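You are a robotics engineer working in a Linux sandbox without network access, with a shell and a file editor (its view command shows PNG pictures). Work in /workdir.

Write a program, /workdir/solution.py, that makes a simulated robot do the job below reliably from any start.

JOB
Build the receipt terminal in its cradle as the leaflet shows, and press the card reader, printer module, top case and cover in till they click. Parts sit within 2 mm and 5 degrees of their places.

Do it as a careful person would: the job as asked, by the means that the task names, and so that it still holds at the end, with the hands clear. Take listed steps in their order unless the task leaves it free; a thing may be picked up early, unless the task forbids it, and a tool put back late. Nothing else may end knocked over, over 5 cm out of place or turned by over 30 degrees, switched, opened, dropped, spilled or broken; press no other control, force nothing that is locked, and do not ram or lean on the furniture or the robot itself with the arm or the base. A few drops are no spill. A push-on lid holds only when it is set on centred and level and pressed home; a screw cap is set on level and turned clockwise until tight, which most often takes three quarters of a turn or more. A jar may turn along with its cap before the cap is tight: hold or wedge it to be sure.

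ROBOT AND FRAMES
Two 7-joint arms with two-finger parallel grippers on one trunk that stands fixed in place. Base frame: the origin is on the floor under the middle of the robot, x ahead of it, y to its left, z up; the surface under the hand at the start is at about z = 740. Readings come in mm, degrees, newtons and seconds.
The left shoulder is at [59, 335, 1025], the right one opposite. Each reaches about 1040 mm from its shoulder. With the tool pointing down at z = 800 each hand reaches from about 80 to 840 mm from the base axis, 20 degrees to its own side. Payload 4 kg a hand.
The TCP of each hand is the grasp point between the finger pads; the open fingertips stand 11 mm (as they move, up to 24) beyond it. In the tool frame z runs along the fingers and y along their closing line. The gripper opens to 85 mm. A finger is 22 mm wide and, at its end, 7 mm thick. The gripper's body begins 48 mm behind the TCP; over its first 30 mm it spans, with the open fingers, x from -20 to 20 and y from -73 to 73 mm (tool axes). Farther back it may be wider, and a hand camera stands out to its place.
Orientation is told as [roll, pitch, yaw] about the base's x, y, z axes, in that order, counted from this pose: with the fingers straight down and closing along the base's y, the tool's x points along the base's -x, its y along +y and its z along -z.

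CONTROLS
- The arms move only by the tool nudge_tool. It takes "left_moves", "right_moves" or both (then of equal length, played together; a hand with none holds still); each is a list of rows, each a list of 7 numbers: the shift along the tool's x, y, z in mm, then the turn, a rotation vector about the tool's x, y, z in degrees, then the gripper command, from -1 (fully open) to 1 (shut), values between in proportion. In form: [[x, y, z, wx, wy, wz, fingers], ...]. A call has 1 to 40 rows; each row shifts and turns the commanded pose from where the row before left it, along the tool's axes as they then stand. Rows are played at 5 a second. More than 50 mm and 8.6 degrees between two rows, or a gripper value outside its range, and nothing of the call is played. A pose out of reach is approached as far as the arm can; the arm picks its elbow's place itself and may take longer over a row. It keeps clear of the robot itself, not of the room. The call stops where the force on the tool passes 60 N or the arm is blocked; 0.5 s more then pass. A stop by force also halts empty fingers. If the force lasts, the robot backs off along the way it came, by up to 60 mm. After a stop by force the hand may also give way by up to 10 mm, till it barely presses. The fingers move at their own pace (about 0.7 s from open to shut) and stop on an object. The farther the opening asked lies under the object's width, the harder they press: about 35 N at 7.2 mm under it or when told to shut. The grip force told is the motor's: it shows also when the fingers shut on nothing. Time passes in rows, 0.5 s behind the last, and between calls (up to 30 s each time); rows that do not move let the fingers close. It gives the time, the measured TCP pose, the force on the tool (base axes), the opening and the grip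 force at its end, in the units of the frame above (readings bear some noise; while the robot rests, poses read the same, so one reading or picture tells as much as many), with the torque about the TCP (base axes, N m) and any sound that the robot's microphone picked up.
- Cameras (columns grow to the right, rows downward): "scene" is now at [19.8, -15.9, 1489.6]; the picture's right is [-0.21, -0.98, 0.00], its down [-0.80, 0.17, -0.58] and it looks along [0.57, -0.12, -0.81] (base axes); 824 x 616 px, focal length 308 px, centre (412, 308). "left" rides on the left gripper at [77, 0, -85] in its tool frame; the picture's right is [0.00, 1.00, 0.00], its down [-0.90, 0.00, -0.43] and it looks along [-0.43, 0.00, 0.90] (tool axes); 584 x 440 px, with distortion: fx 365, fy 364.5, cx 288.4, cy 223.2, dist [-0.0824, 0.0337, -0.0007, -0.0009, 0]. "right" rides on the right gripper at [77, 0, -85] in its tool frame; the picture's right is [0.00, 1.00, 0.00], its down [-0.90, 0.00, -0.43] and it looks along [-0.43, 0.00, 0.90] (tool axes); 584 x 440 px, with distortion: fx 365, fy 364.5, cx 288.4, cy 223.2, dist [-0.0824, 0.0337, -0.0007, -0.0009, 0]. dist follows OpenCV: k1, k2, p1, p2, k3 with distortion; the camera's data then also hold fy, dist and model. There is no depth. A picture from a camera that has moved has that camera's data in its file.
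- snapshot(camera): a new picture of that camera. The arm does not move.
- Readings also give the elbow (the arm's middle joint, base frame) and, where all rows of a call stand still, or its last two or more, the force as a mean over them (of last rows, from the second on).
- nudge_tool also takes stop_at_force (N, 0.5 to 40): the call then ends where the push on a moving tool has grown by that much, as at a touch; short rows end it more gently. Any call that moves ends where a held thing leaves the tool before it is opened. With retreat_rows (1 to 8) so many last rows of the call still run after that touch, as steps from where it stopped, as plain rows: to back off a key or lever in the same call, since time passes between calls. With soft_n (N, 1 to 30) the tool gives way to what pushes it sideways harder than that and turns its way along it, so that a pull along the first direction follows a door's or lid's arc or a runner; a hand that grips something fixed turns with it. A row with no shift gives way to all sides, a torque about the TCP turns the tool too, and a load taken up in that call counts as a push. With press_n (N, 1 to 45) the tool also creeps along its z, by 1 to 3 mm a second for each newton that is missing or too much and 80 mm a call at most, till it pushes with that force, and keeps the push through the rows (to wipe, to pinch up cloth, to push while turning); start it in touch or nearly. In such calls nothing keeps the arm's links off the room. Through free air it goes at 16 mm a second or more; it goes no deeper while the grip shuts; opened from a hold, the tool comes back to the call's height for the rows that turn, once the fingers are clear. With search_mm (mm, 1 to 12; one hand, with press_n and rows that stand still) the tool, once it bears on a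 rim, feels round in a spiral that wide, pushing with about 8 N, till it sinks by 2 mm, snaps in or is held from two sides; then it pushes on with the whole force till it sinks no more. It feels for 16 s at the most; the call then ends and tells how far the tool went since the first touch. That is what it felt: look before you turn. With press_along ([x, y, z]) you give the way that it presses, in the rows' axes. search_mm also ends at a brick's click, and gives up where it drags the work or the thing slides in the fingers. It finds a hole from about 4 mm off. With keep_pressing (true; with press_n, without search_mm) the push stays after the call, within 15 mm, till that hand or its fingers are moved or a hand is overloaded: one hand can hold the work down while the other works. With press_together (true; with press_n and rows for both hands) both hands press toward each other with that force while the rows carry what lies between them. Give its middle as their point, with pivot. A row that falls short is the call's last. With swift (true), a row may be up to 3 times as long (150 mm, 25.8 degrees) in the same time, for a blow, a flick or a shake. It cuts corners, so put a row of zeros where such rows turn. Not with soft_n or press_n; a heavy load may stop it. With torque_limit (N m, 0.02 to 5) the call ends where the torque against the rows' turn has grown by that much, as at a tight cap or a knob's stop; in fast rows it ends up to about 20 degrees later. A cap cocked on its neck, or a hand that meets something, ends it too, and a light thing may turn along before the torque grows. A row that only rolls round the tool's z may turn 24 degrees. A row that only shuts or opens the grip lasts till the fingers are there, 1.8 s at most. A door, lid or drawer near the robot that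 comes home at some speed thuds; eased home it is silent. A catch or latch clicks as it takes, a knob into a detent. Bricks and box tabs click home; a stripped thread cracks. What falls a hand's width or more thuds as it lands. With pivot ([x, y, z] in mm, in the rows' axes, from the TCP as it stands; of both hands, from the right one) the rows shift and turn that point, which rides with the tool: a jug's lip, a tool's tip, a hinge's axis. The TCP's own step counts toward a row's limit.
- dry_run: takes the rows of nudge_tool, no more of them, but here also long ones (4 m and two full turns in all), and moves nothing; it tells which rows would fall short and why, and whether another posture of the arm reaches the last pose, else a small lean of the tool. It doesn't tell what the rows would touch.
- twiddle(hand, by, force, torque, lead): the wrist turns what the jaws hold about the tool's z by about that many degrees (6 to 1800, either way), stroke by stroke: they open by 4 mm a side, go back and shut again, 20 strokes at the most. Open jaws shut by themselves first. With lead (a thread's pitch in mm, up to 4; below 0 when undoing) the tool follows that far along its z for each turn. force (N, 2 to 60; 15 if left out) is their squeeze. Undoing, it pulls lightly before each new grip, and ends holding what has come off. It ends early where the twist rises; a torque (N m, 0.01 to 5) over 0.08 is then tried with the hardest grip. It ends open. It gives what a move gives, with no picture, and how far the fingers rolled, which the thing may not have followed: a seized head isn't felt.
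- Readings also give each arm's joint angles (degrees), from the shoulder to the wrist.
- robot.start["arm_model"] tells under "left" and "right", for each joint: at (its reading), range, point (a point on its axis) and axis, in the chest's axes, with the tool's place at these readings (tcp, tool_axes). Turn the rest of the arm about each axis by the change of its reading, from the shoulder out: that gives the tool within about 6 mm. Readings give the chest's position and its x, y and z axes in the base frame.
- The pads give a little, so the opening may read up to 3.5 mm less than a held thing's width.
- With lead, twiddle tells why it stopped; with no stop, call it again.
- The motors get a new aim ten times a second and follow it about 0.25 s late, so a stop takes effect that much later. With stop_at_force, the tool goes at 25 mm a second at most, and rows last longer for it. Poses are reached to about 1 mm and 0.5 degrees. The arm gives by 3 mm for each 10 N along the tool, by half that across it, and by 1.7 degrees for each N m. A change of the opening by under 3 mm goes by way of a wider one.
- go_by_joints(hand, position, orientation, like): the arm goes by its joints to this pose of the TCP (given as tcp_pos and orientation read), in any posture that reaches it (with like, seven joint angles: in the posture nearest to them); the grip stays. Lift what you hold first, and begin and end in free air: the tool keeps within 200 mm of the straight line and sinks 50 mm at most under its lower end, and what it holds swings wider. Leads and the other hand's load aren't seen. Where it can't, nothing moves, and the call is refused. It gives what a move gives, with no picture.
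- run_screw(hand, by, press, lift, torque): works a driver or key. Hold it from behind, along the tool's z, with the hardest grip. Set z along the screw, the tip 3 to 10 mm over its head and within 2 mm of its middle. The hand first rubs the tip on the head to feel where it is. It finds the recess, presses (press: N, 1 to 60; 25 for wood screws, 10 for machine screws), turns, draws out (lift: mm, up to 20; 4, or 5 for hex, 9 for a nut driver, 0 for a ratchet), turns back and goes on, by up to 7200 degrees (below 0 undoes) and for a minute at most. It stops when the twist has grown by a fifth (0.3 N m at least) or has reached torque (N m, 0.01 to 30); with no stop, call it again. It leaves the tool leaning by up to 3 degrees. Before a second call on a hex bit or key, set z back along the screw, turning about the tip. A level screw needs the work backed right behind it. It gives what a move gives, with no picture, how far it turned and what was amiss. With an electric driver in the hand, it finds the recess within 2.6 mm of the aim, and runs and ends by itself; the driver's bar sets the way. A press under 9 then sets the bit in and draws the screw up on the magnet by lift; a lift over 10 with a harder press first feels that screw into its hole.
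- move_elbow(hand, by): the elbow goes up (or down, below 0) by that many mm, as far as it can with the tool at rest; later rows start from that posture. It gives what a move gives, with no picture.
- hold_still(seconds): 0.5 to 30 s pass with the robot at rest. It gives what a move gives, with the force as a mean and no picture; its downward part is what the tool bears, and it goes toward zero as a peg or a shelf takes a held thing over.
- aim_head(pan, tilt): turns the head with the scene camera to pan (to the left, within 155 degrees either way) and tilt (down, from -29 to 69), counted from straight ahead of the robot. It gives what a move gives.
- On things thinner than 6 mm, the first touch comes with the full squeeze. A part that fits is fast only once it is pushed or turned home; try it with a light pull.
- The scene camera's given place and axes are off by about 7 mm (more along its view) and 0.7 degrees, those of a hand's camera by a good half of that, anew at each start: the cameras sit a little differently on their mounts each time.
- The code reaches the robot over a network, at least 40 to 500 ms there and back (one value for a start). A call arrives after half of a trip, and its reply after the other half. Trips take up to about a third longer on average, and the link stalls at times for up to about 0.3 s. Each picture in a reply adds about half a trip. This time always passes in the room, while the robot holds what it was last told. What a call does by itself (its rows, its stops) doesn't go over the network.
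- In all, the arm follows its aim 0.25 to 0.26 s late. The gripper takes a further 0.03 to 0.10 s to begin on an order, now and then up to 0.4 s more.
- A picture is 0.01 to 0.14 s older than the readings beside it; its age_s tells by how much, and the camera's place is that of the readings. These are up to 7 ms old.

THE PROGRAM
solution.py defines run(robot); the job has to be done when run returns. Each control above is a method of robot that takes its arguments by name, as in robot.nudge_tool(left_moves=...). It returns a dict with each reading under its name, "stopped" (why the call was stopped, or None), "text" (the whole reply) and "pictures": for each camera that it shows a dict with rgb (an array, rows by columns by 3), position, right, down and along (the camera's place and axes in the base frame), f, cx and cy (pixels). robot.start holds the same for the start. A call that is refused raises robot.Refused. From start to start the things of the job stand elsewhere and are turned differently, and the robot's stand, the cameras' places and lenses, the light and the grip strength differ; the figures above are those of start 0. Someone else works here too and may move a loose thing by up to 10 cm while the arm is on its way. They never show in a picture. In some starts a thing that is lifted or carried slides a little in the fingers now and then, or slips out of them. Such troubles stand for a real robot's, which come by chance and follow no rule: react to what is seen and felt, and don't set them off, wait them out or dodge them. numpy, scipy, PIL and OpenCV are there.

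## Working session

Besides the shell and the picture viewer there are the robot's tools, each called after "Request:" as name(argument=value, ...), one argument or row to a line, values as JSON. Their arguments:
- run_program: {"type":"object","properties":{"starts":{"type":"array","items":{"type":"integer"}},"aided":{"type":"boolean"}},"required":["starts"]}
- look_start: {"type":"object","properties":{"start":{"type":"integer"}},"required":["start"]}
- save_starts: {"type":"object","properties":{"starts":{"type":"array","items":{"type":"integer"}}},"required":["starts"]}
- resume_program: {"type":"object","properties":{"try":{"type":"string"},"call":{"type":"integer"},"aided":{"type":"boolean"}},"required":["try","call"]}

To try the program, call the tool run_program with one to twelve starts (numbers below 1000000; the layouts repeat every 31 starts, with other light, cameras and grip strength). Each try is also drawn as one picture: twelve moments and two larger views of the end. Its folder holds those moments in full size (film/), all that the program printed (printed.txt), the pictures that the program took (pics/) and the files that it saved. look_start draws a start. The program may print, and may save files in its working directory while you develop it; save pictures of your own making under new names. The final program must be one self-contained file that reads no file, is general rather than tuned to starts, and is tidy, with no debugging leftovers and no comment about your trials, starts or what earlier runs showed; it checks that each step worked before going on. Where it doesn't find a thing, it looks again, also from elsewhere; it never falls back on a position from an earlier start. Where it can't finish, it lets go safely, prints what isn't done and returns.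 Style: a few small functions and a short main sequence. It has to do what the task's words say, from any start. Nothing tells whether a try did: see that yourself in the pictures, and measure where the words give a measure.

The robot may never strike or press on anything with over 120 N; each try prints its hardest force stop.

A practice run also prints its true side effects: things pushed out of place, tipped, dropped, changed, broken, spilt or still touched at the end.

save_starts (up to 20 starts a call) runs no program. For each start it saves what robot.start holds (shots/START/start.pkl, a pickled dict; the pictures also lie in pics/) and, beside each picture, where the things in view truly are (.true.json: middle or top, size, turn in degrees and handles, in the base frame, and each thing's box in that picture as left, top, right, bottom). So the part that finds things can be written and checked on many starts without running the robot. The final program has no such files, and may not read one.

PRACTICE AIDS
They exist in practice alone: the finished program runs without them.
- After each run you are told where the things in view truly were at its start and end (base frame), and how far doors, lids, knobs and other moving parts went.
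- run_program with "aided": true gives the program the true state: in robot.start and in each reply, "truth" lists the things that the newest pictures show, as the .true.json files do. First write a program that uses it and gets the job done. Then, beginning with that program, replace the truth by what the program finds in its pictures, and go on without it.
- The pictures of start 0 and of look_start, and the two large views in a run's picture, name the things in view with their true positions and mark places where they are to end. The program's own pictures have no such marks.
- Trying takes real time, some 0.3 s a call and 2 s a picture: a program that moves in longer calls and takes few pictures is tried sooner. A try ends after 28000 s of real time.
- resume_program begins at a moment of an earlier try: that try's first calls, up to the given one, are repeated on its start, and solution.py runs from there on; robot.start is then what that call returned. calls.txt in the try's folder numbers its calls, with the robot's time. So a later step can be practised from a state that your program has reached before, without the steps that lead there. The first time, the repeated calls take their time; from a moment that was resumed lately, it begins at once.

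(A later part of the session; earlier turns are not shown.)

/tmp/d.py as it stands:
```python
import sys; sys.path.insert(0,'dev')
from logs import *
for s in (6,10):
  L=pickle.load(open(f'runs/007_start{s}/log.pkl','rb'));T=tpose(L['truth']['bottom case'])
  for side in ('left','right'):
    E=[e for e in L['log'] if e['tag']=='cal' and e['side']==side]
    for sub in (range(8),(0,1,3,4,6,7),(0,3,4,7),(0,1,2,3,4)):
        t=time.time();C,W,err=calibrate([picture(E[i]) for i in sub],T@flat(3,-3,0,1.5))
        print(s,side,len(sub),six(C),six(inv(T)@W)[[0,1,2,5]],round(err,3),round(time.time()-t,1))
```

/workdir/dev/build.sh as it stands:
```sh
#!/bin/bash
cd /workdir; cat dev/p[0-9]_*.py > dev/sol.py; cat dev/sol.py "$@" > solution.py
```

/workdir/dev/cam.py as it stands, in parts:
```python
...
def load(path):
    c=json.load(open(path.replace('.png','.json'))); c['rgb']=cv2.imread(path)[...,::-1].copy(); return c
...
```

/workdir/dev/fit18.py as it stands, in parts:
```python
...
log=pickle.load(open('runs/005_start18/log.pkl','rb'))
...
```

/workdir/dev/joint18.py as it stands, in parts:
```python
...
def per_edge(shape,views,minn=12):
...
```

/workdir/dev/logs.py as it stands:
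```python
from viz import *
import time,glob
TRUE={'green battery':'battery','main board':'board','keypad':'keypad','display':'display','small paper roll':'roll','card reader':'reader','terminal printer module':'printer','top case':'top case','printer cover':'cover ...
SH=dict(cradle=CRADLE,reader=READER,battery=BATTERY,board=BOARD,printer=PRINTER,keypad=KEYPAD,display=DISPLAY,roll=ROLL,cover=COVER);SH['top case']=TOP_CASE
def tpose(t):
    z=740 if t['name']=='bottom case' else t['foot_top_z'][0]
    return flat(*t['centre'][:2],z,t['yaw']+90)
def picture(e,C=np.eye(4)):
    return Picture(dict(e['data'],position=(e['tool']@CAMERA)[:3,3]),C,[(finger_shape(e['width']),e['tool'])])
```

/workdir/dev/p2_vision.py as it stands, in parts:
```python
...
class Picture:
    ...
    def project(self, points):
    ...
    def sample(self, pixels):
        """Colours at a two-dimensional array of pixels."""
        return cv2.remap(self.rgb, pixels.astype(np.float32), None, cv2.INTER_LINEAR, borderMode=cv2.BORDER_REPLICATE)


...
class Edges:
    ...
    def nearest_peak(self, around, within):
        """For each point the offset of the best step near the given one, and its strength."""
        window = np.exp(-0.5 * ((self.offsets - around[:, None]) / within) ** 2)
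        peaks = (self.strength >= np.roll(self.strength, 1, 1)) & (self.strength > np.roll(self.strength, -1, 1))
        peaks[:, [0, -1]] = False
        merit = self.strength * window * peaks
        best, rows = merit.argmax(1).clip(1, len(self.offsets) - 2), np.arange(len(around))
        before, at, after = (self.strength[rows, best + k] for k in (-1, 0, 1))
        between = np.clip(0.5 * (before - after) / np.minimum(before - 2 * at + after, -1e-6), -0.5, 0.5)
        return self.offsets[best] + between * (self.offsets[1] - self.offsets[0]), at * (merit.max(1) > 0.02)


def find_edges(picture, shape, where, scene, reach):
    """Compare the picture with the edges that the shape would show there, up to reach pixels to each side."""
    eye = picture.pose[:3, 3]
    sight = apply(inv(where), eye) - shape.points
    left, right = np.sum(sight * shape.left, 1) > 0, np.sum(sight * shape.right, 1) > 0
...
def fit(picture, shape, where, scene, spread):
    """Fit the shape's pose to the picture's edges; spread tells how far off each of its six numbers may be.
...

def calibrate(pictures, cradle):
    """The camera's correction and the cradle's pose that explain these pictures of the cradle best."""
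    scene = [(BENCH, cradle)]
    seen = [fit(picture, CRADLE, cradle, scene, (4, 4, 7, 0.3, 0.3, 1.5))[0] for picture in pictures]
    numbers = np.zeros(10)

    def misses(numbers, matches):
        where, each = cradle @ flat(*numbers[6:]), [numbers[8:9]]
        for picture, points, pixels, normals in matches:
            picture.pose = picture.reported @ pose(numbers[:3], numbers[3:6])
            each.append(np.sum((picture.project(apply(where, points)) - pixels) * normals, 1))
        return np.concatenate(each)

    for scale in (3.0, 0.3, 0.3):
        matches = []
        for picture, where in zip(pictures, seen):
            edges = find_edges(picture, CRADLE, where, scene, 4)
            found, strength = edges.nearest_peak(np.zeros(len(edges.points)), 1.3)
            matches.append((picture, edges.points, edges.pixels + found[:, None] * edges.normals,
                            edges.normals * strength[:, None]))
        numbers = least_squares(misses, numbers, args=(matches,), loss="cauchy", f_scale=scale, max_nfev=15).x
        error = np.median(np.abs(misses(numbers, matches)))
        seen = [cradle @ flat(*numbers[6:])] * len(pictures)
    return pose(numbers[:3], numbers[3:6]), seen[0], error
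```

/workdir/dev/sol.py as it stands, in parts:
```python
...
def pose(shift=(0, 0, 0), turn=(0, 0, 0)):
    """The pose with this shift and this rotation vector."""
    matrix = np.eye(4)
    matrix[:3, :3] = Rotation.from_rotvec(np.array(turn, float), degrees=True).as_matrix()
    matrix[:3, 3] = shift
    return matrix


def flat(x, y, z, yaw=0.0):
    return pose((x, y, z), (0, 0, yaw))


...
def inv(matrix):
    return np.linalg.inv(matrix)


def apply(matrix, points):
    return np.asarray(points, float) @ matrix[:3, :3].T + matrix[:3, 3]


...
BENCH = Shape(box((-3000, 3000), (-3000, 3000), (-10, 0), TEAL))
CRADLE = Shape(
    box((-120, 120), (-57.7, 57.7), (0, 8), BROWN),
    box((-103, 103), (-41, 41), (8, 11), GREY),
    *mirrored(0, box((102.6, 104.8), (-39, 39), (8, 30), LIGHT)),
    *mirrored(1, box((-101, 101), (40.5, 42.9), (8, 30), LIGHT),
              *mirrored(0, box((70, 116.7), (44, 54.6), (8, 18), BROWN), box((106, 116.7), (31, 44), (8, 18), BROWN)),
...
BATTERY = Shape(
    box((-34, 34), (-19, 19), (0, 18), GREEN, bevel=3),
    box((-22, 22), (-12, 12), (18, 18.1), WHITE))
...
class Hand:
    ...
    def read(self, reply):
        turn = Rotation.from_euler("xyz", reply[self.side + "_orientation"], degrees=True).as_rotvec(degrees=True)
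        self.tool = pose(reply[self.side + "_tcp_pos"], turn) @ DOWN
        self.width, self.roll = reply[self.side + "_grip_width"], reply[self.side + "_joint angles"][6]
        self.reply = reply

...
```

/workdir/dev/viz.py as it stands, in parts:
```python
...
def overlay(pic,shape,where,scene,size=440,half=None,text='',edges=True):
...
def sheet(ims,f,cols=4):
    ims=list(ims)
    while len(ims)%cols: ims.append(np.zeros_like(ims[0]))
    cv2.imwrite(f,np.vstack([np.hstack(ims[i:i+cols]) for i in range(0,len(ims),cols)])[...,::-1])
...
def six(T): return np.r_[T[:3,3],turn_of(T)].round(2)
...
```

```bash
cd /workdir; python - <<'E'
s=open('dev/p2_vision.py').read()
i=s.index('def calibrate')
s=s[:i]+'''def calibrate(pictures, cradle):
    """The camera's correction and the cradle's pose that explain these pictures best, and the miss in pixels."""
    scene = [(BENCH, cradle)]
    seen = [fit(picture, CRADLE, cradle, scene, (4, 4, 7, 0.3, 0.3, 1.5))[0] for picture in pictures]
    numbers = np.zeros(9)

    def unpack(numbers):
        return pose(numbers[:3], numbers[3:6]), cradle @ flat(*numbers[6:8], 0, numbers[8])

    def misses(numbers, matches):
        correction, where = unpack(numbers)
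        for picture in pictures:
            picture.pose = picture.reported @ correction
        return np.concatenate([np.sum((picture.project(apply(where, points)) - pixels) * normals, 1)
                               for picture, (points, pixels, normals) in zip(pictures, matches)])

    for scale in (3.0, 0.3, 0.3):
        matches = [find_edges(picture, CRADLE, where, scene, 4).matches() for picture, where in zip(pictures, seen)]
        numbers = least_squares(misses, numbers, args=(matches,), loss="cauchy", f_scale=scale, max_nfev=15).x
        miss = np.median(np.abs(misses(numbers, matches)))
        seen = [unpack(numbers)[1]] * len(pictures)
    return *unpack(numbers), miss
'''
s=s.replace('''at * (merit.max(1) > 0.02)
''','''at * (merit.max(1) > 0.02)

    def matches(self):
        """The points, the pixels where the picture shows them, and the normals weighted by trust."""
        found, strength = self.nearest_peak(np.zeros(len(self.points)), 1.3)
        return self.points, self.pixels + found[:, None] * self.normals, self.normals * strength[:, None]
''')
open('dev/p2_vision.py','w').write(s)
E
bash dev/build.sh; python /tmp/d.py; cat > /tmp/e.py <<'E'
import sys; sys.path.insert(0,'dev')
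from logs import *
from joint18 import per_edge
V=[];VB=[];ims=[]
for s in (6,10):
  L=pickle.load(open(f'runs/007_start{s}/log.pkl','rb'));T=tpose(L['truth']['bottom case']);sc=[(BENCH,T)]
  for side in ('left','right'):
    P=[picture(e) for e in L['log'] if e['tag']=='cal' and e['side']==side]
    C,W,err=calibrate(P,T)
    V+=[(p,W,sc) for p in P]
    if s==6 and side=='left': ims+=[overlay(p,CRADLE,W,sc,900) for p in (P[1],P[3])]
    for e in L['log']:
        if e['tag']=='batt' and e['side']==side:
            p=picture(e,C);B=tpose(L['truth']['green battery']);W2,su=fit(p,BATTERY,B,sc,(2,2,0,0,0,2));print(six(inv(B)@W2),su);VB.append((p,W2,sc))
            X,Y=np.meshgrid(np.arange(-30,30,.1),np.arange(15,-15,-.1));r=p.sample(p.project(apply(W2,np.dstack([X,Y,0*X+18]))))
    if side=='left': cv2.imwrite('v/b.png',r[...,::-1])
print('\n'.join(per_edge(BATTERY,VB)))
print(' | '.join(per_edge(CRADLE,V,40)))
sheet(ims,'v/a.png',2)
E
python /tmp/e.py
```

```text
6 left 8 [ 1.2  -0.96  0.62  0.06  0.33  0.04] [-0.46  0.1   0.    0.14] 0.288 5.7
6 left 6 [ 0.99 -1.06  0.61  0.05  0.38 -0.06] [-0.45  0.07  0.    0.26] 0.279 3.7
6 left 4 [ 0.62 -1.3   0.74  0.    0.46 -0.33] [-0.48  0.09  0.    0.54] 0.274 2.6
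6 left 5 [ 1.23 -0.89  0.53  0.07  0.33  0.03] [-0.54  0.13  0.    0.12] 0.267 3.4
6 right 8 [ 0.79  3.6   1.88 -0.03 -0.12 -0.13] [-0.56  0.11  0.    0.26] 0.269 5.3
6 right 6 [ 0.68  3.65  1.85 -0.02 -0.1  -0.12] [-0.54  0.08  0.    0.24] 0.249 3.9
6 right 4 [ 0.99  3.39  1.9  -0.08 -0.16  0.2 ] [-0.6   0.06  0.   -0.1 ] 0.261 2.7
6 right 5 [ 0.52  3.98  2.05  0.04 -0.06 -0.32] [-0.62 -0.    0.    0.48] 0.245 3.4
10 left 8 [ 0.07 -5.92  5.69  0.17 -0.05 -0.56] [ 0.   -0.17  0.    0.3 ] 0.228 5.4
10 left 6 [-0.13 -5.84  5.74  0.2  -0.01 -0.71] [ 0.06 -0.18  0.    0.46] 0.222 3.9
10 left 4 [ 0.05 -5.77  5.76  0.22 -0.05 -0.83] [ 0.07 -0.18  0.    0.57] 0.231 2.6
10 left 5 [-0.17 -6.12  5.73  0.13  0.   -0.57] [ 0.01 -0.21  0.    0.31] 0.216 3.3
10 right 8 [ 2.02  1.11 -4.82  0.08 -0.09 -0.29] [ 0.06 -0.1   0.    0.3 ] 0.262 5.3
10 right 6 [ 1.98  1.15 -4.78  0.08 -0.08 -0.28] [ 0.08 -0.11  0.    0.25] 0.256 3.8
10 right 4 [ 2.14  1.05 -4.63  0.06 -0.11 -0.03] [ 0.08 -0.12  0.    0.02] 0.238 2.5
10 right 5 [ 2.17  1.39 -4.79  0.13 -0.11 -0.42] [ 0.13 -0.17  0.    0.4 ] 0.251 3.1
[ 0.29  0.37  0.    0.    0.   -0.27] 0.5174418604651163
[ 0.37 -0.21  0.    0.    0.   -0.45] 0.5730994152046783
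[-0.04 -0.17  0.    0.    0.   -0.07] 0.7441860465116279
[-0.09  0.2   0.    0.    0.   -0.34] 0.47953216374269003
[ 0.09 -0.21  0.    0.    0.    0.  ] 0.5821917808219178
[0.01 0.16 0.   0.   0.   0.11] 0.7151162790697675
[-0.08 -0.14  0.    0.    0.    0.05] 0.4883720930232558
[ 0.02 -0.14  0.    0.    0.    0.18] 0.45930232558139533
x(-19,3)->(-19.9,3.0) n100 s0.3 r0.5
x(-18.1,17.1)->(-17.6,16.3) n100 s0.4 r0.3
x(-12,18)->(-12.0,18.0) n68 s0.9 r0.0
x(-12,18.1)->(-12.2,18.5) n136 s0.9 r0.1
x(12,18)->(12.0,18.0) n68 s0.8 r0.1
x(12,18.1)->(12.2,18.4) n136 s0.8 r0.1
x(18.1,17.1)->(17.3,16.5) n75 s0.5 r0.2
x(19,3)->(19.8,2.9) n100 s0.2 r1.5
y(-34,3)->(-33.8,3.2) n52 s0.2 r0.3
y(-33.1,17.1)->(-32.4,16.7) n52 s0.4 r0.4
y(-22,18)->(-22.0,18.0) n36 s0.9 r0.0
y(-22,18.1)->(-22.2,18.6) n72 s0.9 r0.1
y(22,18)->(22.0,18.0) n36 s0.9 r0.0
y(22,18.1)->(22.2,18.6) n72 s0.9 r0.0
y(33.1,17.1)->(32.3,16.6) n52 s0.5 r0.3
y(34,3)->(33.8,2.9) n52 s0.2 r0.8
x(-57.7,8)->(-57.9,7.9) n2198 s0.6 r0.2 | x(-54.6,8)->(-54.2,8.5) n181 s0.6 r0.2 | x(-54.6,18)->(-53.8,18.5) n730 s0.7 r0.3 | x(-44,18)->(-44.4,17.8) n344 s0.6 r0.4 | x(-42.9,8)->(-42.9,10.0) n727 s0.4 r0.2 | x(-42.9,30)->(-43.0,29.9) n2427 s0.8 r0.2 | x(-40.5,30)->(-40.3,30.3) n2296 s0.8 r0.3 | x(-40.5,35)->(-39.9,35.0) n168 s0.7 r0.3 | x(-39,30)->(-38.5,29.7) n85 s0.6 r1.9 | x(-31,18)->(-32.1,19.0) n73 s0.6 r0.6 | x(-28.5,30)->(-28.3,30.1) n119 s0.7 r0.1 | x(-28.5,35)->(-28.7,34.1) n125 s0.7 r0.2 | x(-24,11)->(-24.1,11.6) n108 s0.7 r0.2 | x(-24,30)->(-24.1,29.8) n253 s0.7 r0.1 | x(-22,11)->(-21.9,11.0) n183 s0.7 r0.1 | x(-22,16.5)->(-21.2,18.6) n249 s0.8 r0.3 | x(-19.7,11)->(-19.6,11.4) n287 s0.8 r0.1 | x(-19.7,16.5)->(-19.8,16.4) n291 s0.7 r0.2 | x(19.7,11)->(19.5,11.5) n287 s0.7 r0.1 | x(19.7,16.5)->(20.0,15.9) n290 s0.7 r0.2 | x(22,11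)->(22.1,11.7) n189 s0.6 r0.2 | x(22,16.5)->(21.3,18.6) n255 s0.7 r0.2 | x(24,11)->(24.1,11.6) n108 s0.7 r0.3 | x(24,30)->(24.1,29.7) n251 s0.7 r0.2 | x(28.5,30)->(28.1,30.4) n118 s0.7 r0.2 | x(28.5,35)->(28.8,33.9) n131 s0.7 r0.2 | x(31,18)->(31.9,18.7) n65 s0.6 r0.8 | x(39,30)->(38.5,29.6) n86 s0.6 r1.2 | x(40.5,30)->(40.4,30.2) n2307 s0.8 r0.4 | x(40.5,35)->(40.0,34.8) n160 s0.7 r0.2 | x(42.9,8)->(42.9,10.2) n800 s0.4 r0.2 | x(42.9,30)->(43.0,29.9) n2421 s0.7 r0.2 | x(44,18)->(44.8,19.3) n281 s0.6 r0.3 | x(54.6,8)->(54.1,8.5) n187 s0.5 r0.3 | x(54.6,18)->(53.9,18.3) n748 s0.7 r0.3 | x(57.7,8)->(58.0,7.6) n2298 s0.6 r0.2 | y(-120,8)->(-120.0,7.3) n677 s0.6 r0.2 | y(-116.7,18)->(-115.6,18.9) n341 s0.7 r0.3 | y(-106,18)->(-106.8,19.5) n63 s0.6 r0.5 | y(-104.8,8)->(-104.4,8.0) n114 s0.5 r0.3 | y(-104.8,30)->(-104.8,30.2) n839 s0.8 r0.3 | y(-102.6,30)->(-102.5,30.1) n854 s0.8 r0.3 | y(-101,30)->(-103.7,29.7) n55 s0.5 r0.6 | y(-73,11)->(-72.9,11.2) n84 s0.6 r0.3 | y(-73,30)->(-72.9,30.1) n109 s0.7 r0.2 | y(-73,35)->(-72.9,34.7) n268 s0.7 r0.3 | y(-70,8)->(-69.7,9.2) n104 s0.7 r0.2 | y(-70,18)->(-71.2,17.5) n129 s0.6 r1.3 | y(-63,11)->(-62.9,11.6) n318 s0.6 r0.3 | y(-63,30)->(-63.0,29.9) n124 s0.8 r0.2 | y(-63,35)->(-63.0,34.5) n286 s0.7 r0.2 | y(-51.5,11)->(-52.8,10.7) n56 s0.7 r0.2 | y(-51.5,16.5)->(-52.6,16.4) n54 s0.6 r0.2 | y(-49.5,11)->(-50.2,12.2) n130 s0.8 r0.2 | y(-49.5,16.5)->(-50.7,16.5) n124 s0.7 r0.7 | y(-8,11)->(-7.7,11.1) n228 s0.5 r0.3 | y(-8,30)->(-8.0,29.7) n126 s0.6 r0.3 | y(-8,35)->(-8.0,34.3) n304 s0.7 r0.3 | y(2,11)->(2.0,10.7) n174 s0.4 r0.6 | y(2,30)->(2.1,29.9) n121 s0.7 r0.2 | y(2,35)->(2.0,34.6) n299 s0.7 r0.3 | y(19.5,11)->(18.7,11.4) n132 s0.7 r0.2 | y(19.5,16.5)->(18.9,16.5) n126 s0.7 r0.2 | y(21.5,11)->(21.2,11.0) n72 s0.7 r0.2 | y(21.5,16.5)->(20.0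,16.5) n72 s0.7 r0.3 | y(28,11)->(27.9,11.2) n176 s0.7 r0.2 | y(28,35)->(27.6,32.9) n256 s0.6 r0.3 | y(30.2,11)->(30.7,10.7) n80 s0.5 r0.5 | y(30.2,35)->(29.7,34.3) n256 s0.7 r0.4 | y(39,11)->(38.4,11.2) n99 s0.6 r0.2 | y(39,30)->(38.8,30.4) n192 s0.7 r0.6 | y(42,11)->(42.4,10.6) n54 s0.3 r0.7 | y(42,30)->(41.2,29.5) n192 s0.7 r0.3 | y(70,8)->(70.2,8.5) n115 s0.6 r0.2 | y(70,18)->(70.3,18.0) n153 s0.6 r0.3 | y(101,30)->(103.7,29.8) n56 s0.6 r0.5 | y(102.6,30)->(102.4,30.1) n850 s0.7 r0.4 | y(103,11)->(102.9,11.6) n159 s0.6 r1.0 | y(104.8,30)->(104.8,30.3) n843 s0.8 r0.3 | y(106,18)->(106.1,18.9) n54 s0.5 r1.2 | y(116.7,18)->(115.6,19.0) n341 s0.7 r0.3 | y(120,8)->(120.1,7.6) n559 s0.7 r0.2 | z(-116.7,-31)->(-115.8,-31.2) n54 s0.7 r0.1 | z(-116.7,31)->(-116.0,31.3) n46 s0.7 r0.1 | z(-104.8,-39)->(-104.7,-39.7) n82 s0.6 r0.5 | z(-104.8,39)->(-104.8,39.8) n78 s0.6 r0.4 | z(-102.6,-39)->(-103.2,-39.2) n139 s0.4 r1.7 | z(-102.6,39)->(-103.7,39.8) n150 s0.4 r1.7 | z(-101,-42.9)->(-102.5,-42.6) n88 s0.7 r0.3 | z(-101,-40.5)->(-100.5,-40.8) n139 s0.4 r0.7 | z(-101,40.5)->(-100.7,40.5) n142 s0.4 r0.6 | z(-101,42.9)->(-102.0,43.0) n93 s0.7 r0.4 | z(-73,-28.5)->(-72.6,-28.7) n54 s0.6 r0.9 | z(-73,-24)->(-72.7,-24.0) n126 s0.7 r0.2 | z(-73,24)->(-72.8,24.1) n130 s0.7 r0.2 | z(-73,28.5)->(-72.7,28.9) n45 s0.5 r1.1 | z(-70,-54.6)->(-69.9,-53.9) n66 s0.7 r0.2 | z(-70,54.6)->(-70.1,54.0) n61 s0.7 r0.3 | z(-63,-40.5)->(-63.2,-40.5) n56 s0.7 r0.4 | z(-63,-28.5)->(-63.1,-28.3) n148 s0.7 r0.5 | z(-63,-24)->(-63.0,-24.1) n135 s0.7 r0.4 | z(-63,24)->(-62.8,24.2) n154 s0.6 r0.3 | z(-63,28.5)->(-63.1,28.5) n137 s0.6 r0.6 | z(-63,40.5)->(-63.2,40.6) n50 s0.7 r0.5 | z(-8,-40.5)->(-7.8,-40.8) n46 s0.7 r0.3 | z(-8,-28.5)->(-7.9,-28.2) n108 s0.6 r0.7 | z(-8,-24)->(-7.7,-24.0) n147 s0.7 r0.3 | z(-8,24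)->(-7.8,24.2) n135 s0.6 r0.3 | z(-8,28.5)->(-7.8,28.0) n99 s0.6 r0.6 | z(-8,40.5)->(-7.7,40.9) n58 s0.7 r0.3 | z(2,-40.5)->(2.0,-40.8) n47 s0.7 r0.4 | z(2,-28.5)->(1.9,-28.5) n56 s0.4 r0.6 | z(2,-24)->(2.1,-23.9) n122 s0.5 r1.1 | z(2,24)->(2.0,23.9) n130 s0.4 r0.4 | z(2,28.5)->(1.8,28.2) n63 s0.4 r0.6 | z(28,-27)->(27.8,-28.1) n159 s0.6 r0.2 | z(28,-17)->(27.7,-17.0) n195 s0.6 r0.3 | z(28,17)->(27.8,16.9) n184 s0.6 r0.3 | z(28,27)->(27.7,28.0) n163 s0.4 r0.4 | z(30.2,-27)->(30.6,-28.0) n154 s0.6 r0.2 | z(30.2,-17)->(30.8,-17.1) n157 s0.6 r0.2 | z(30.2,17)->(30.6,16.9) n176 s0.6 r0.2 | z(30.2,27)->(30.8,28.0) n156 s0.4 r0.4 | z(39,-39)->(38.9,-39.3) n52 s0.7 r1.0 | z(39,-30)->(38.2,-29.9) n149 s0.6 r0.3 | z(39,30)->(38.2,30.0) n141 s0.6 r0.4 | z(39,39)->(39.2,40.0) n65 s0.7 r0.9 | z(42,-39)->(42.3,-38.9) n66 s0.7 r1.4 | z(42,-30)->(42.7,-30.1) n122 s0.6 r0.4 | z(42,30)->(42.3,29.8) n125 s0.5 r0.4 | z(42,39)->(42.0,39.5) n66 s0.7 r1.3 | z(70,-54.6)->(70.3,-54.0) n79 s0.6 r0.2 | z(70,-44)->(70.8,-42.7) n45 s0.5 r1.2 | z(70,44)->(69.5,43.0) n46 s0.6 r0.5 | z(70,54.6)->(70.3,54.1) n74 s0.6 r0.2 | z(101,-42.9)->(101.9,-42.7) n80 s0.7 r0.3 | z(101,-40.5)->(101.2,-40.9) n155 s0.4 r1.6 | z(101,40.5)->(100.7,40.9) n152 s0.4 r1.4 | z(101,42.9)->(102.0,42.8) n73 s0.7 r0.4 | z(102.6,-39)->(102.7,-39.4) n174 s0.4 r1.0 | z(102.6,39)->(103.0,39.4) n171 s0.4 r0.9 | z(104.8,-39)->(105.3,-39.1) n42 s0.5 r0.6 | z(104.8,39)->(105.0,39.6) n48 s0.6 r0.7[ WARN:0@7.900] global loadsave.cpp:1063 imwrite_ Unsupported depth image for selected encoder is fallbacked to CV_8U.
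```

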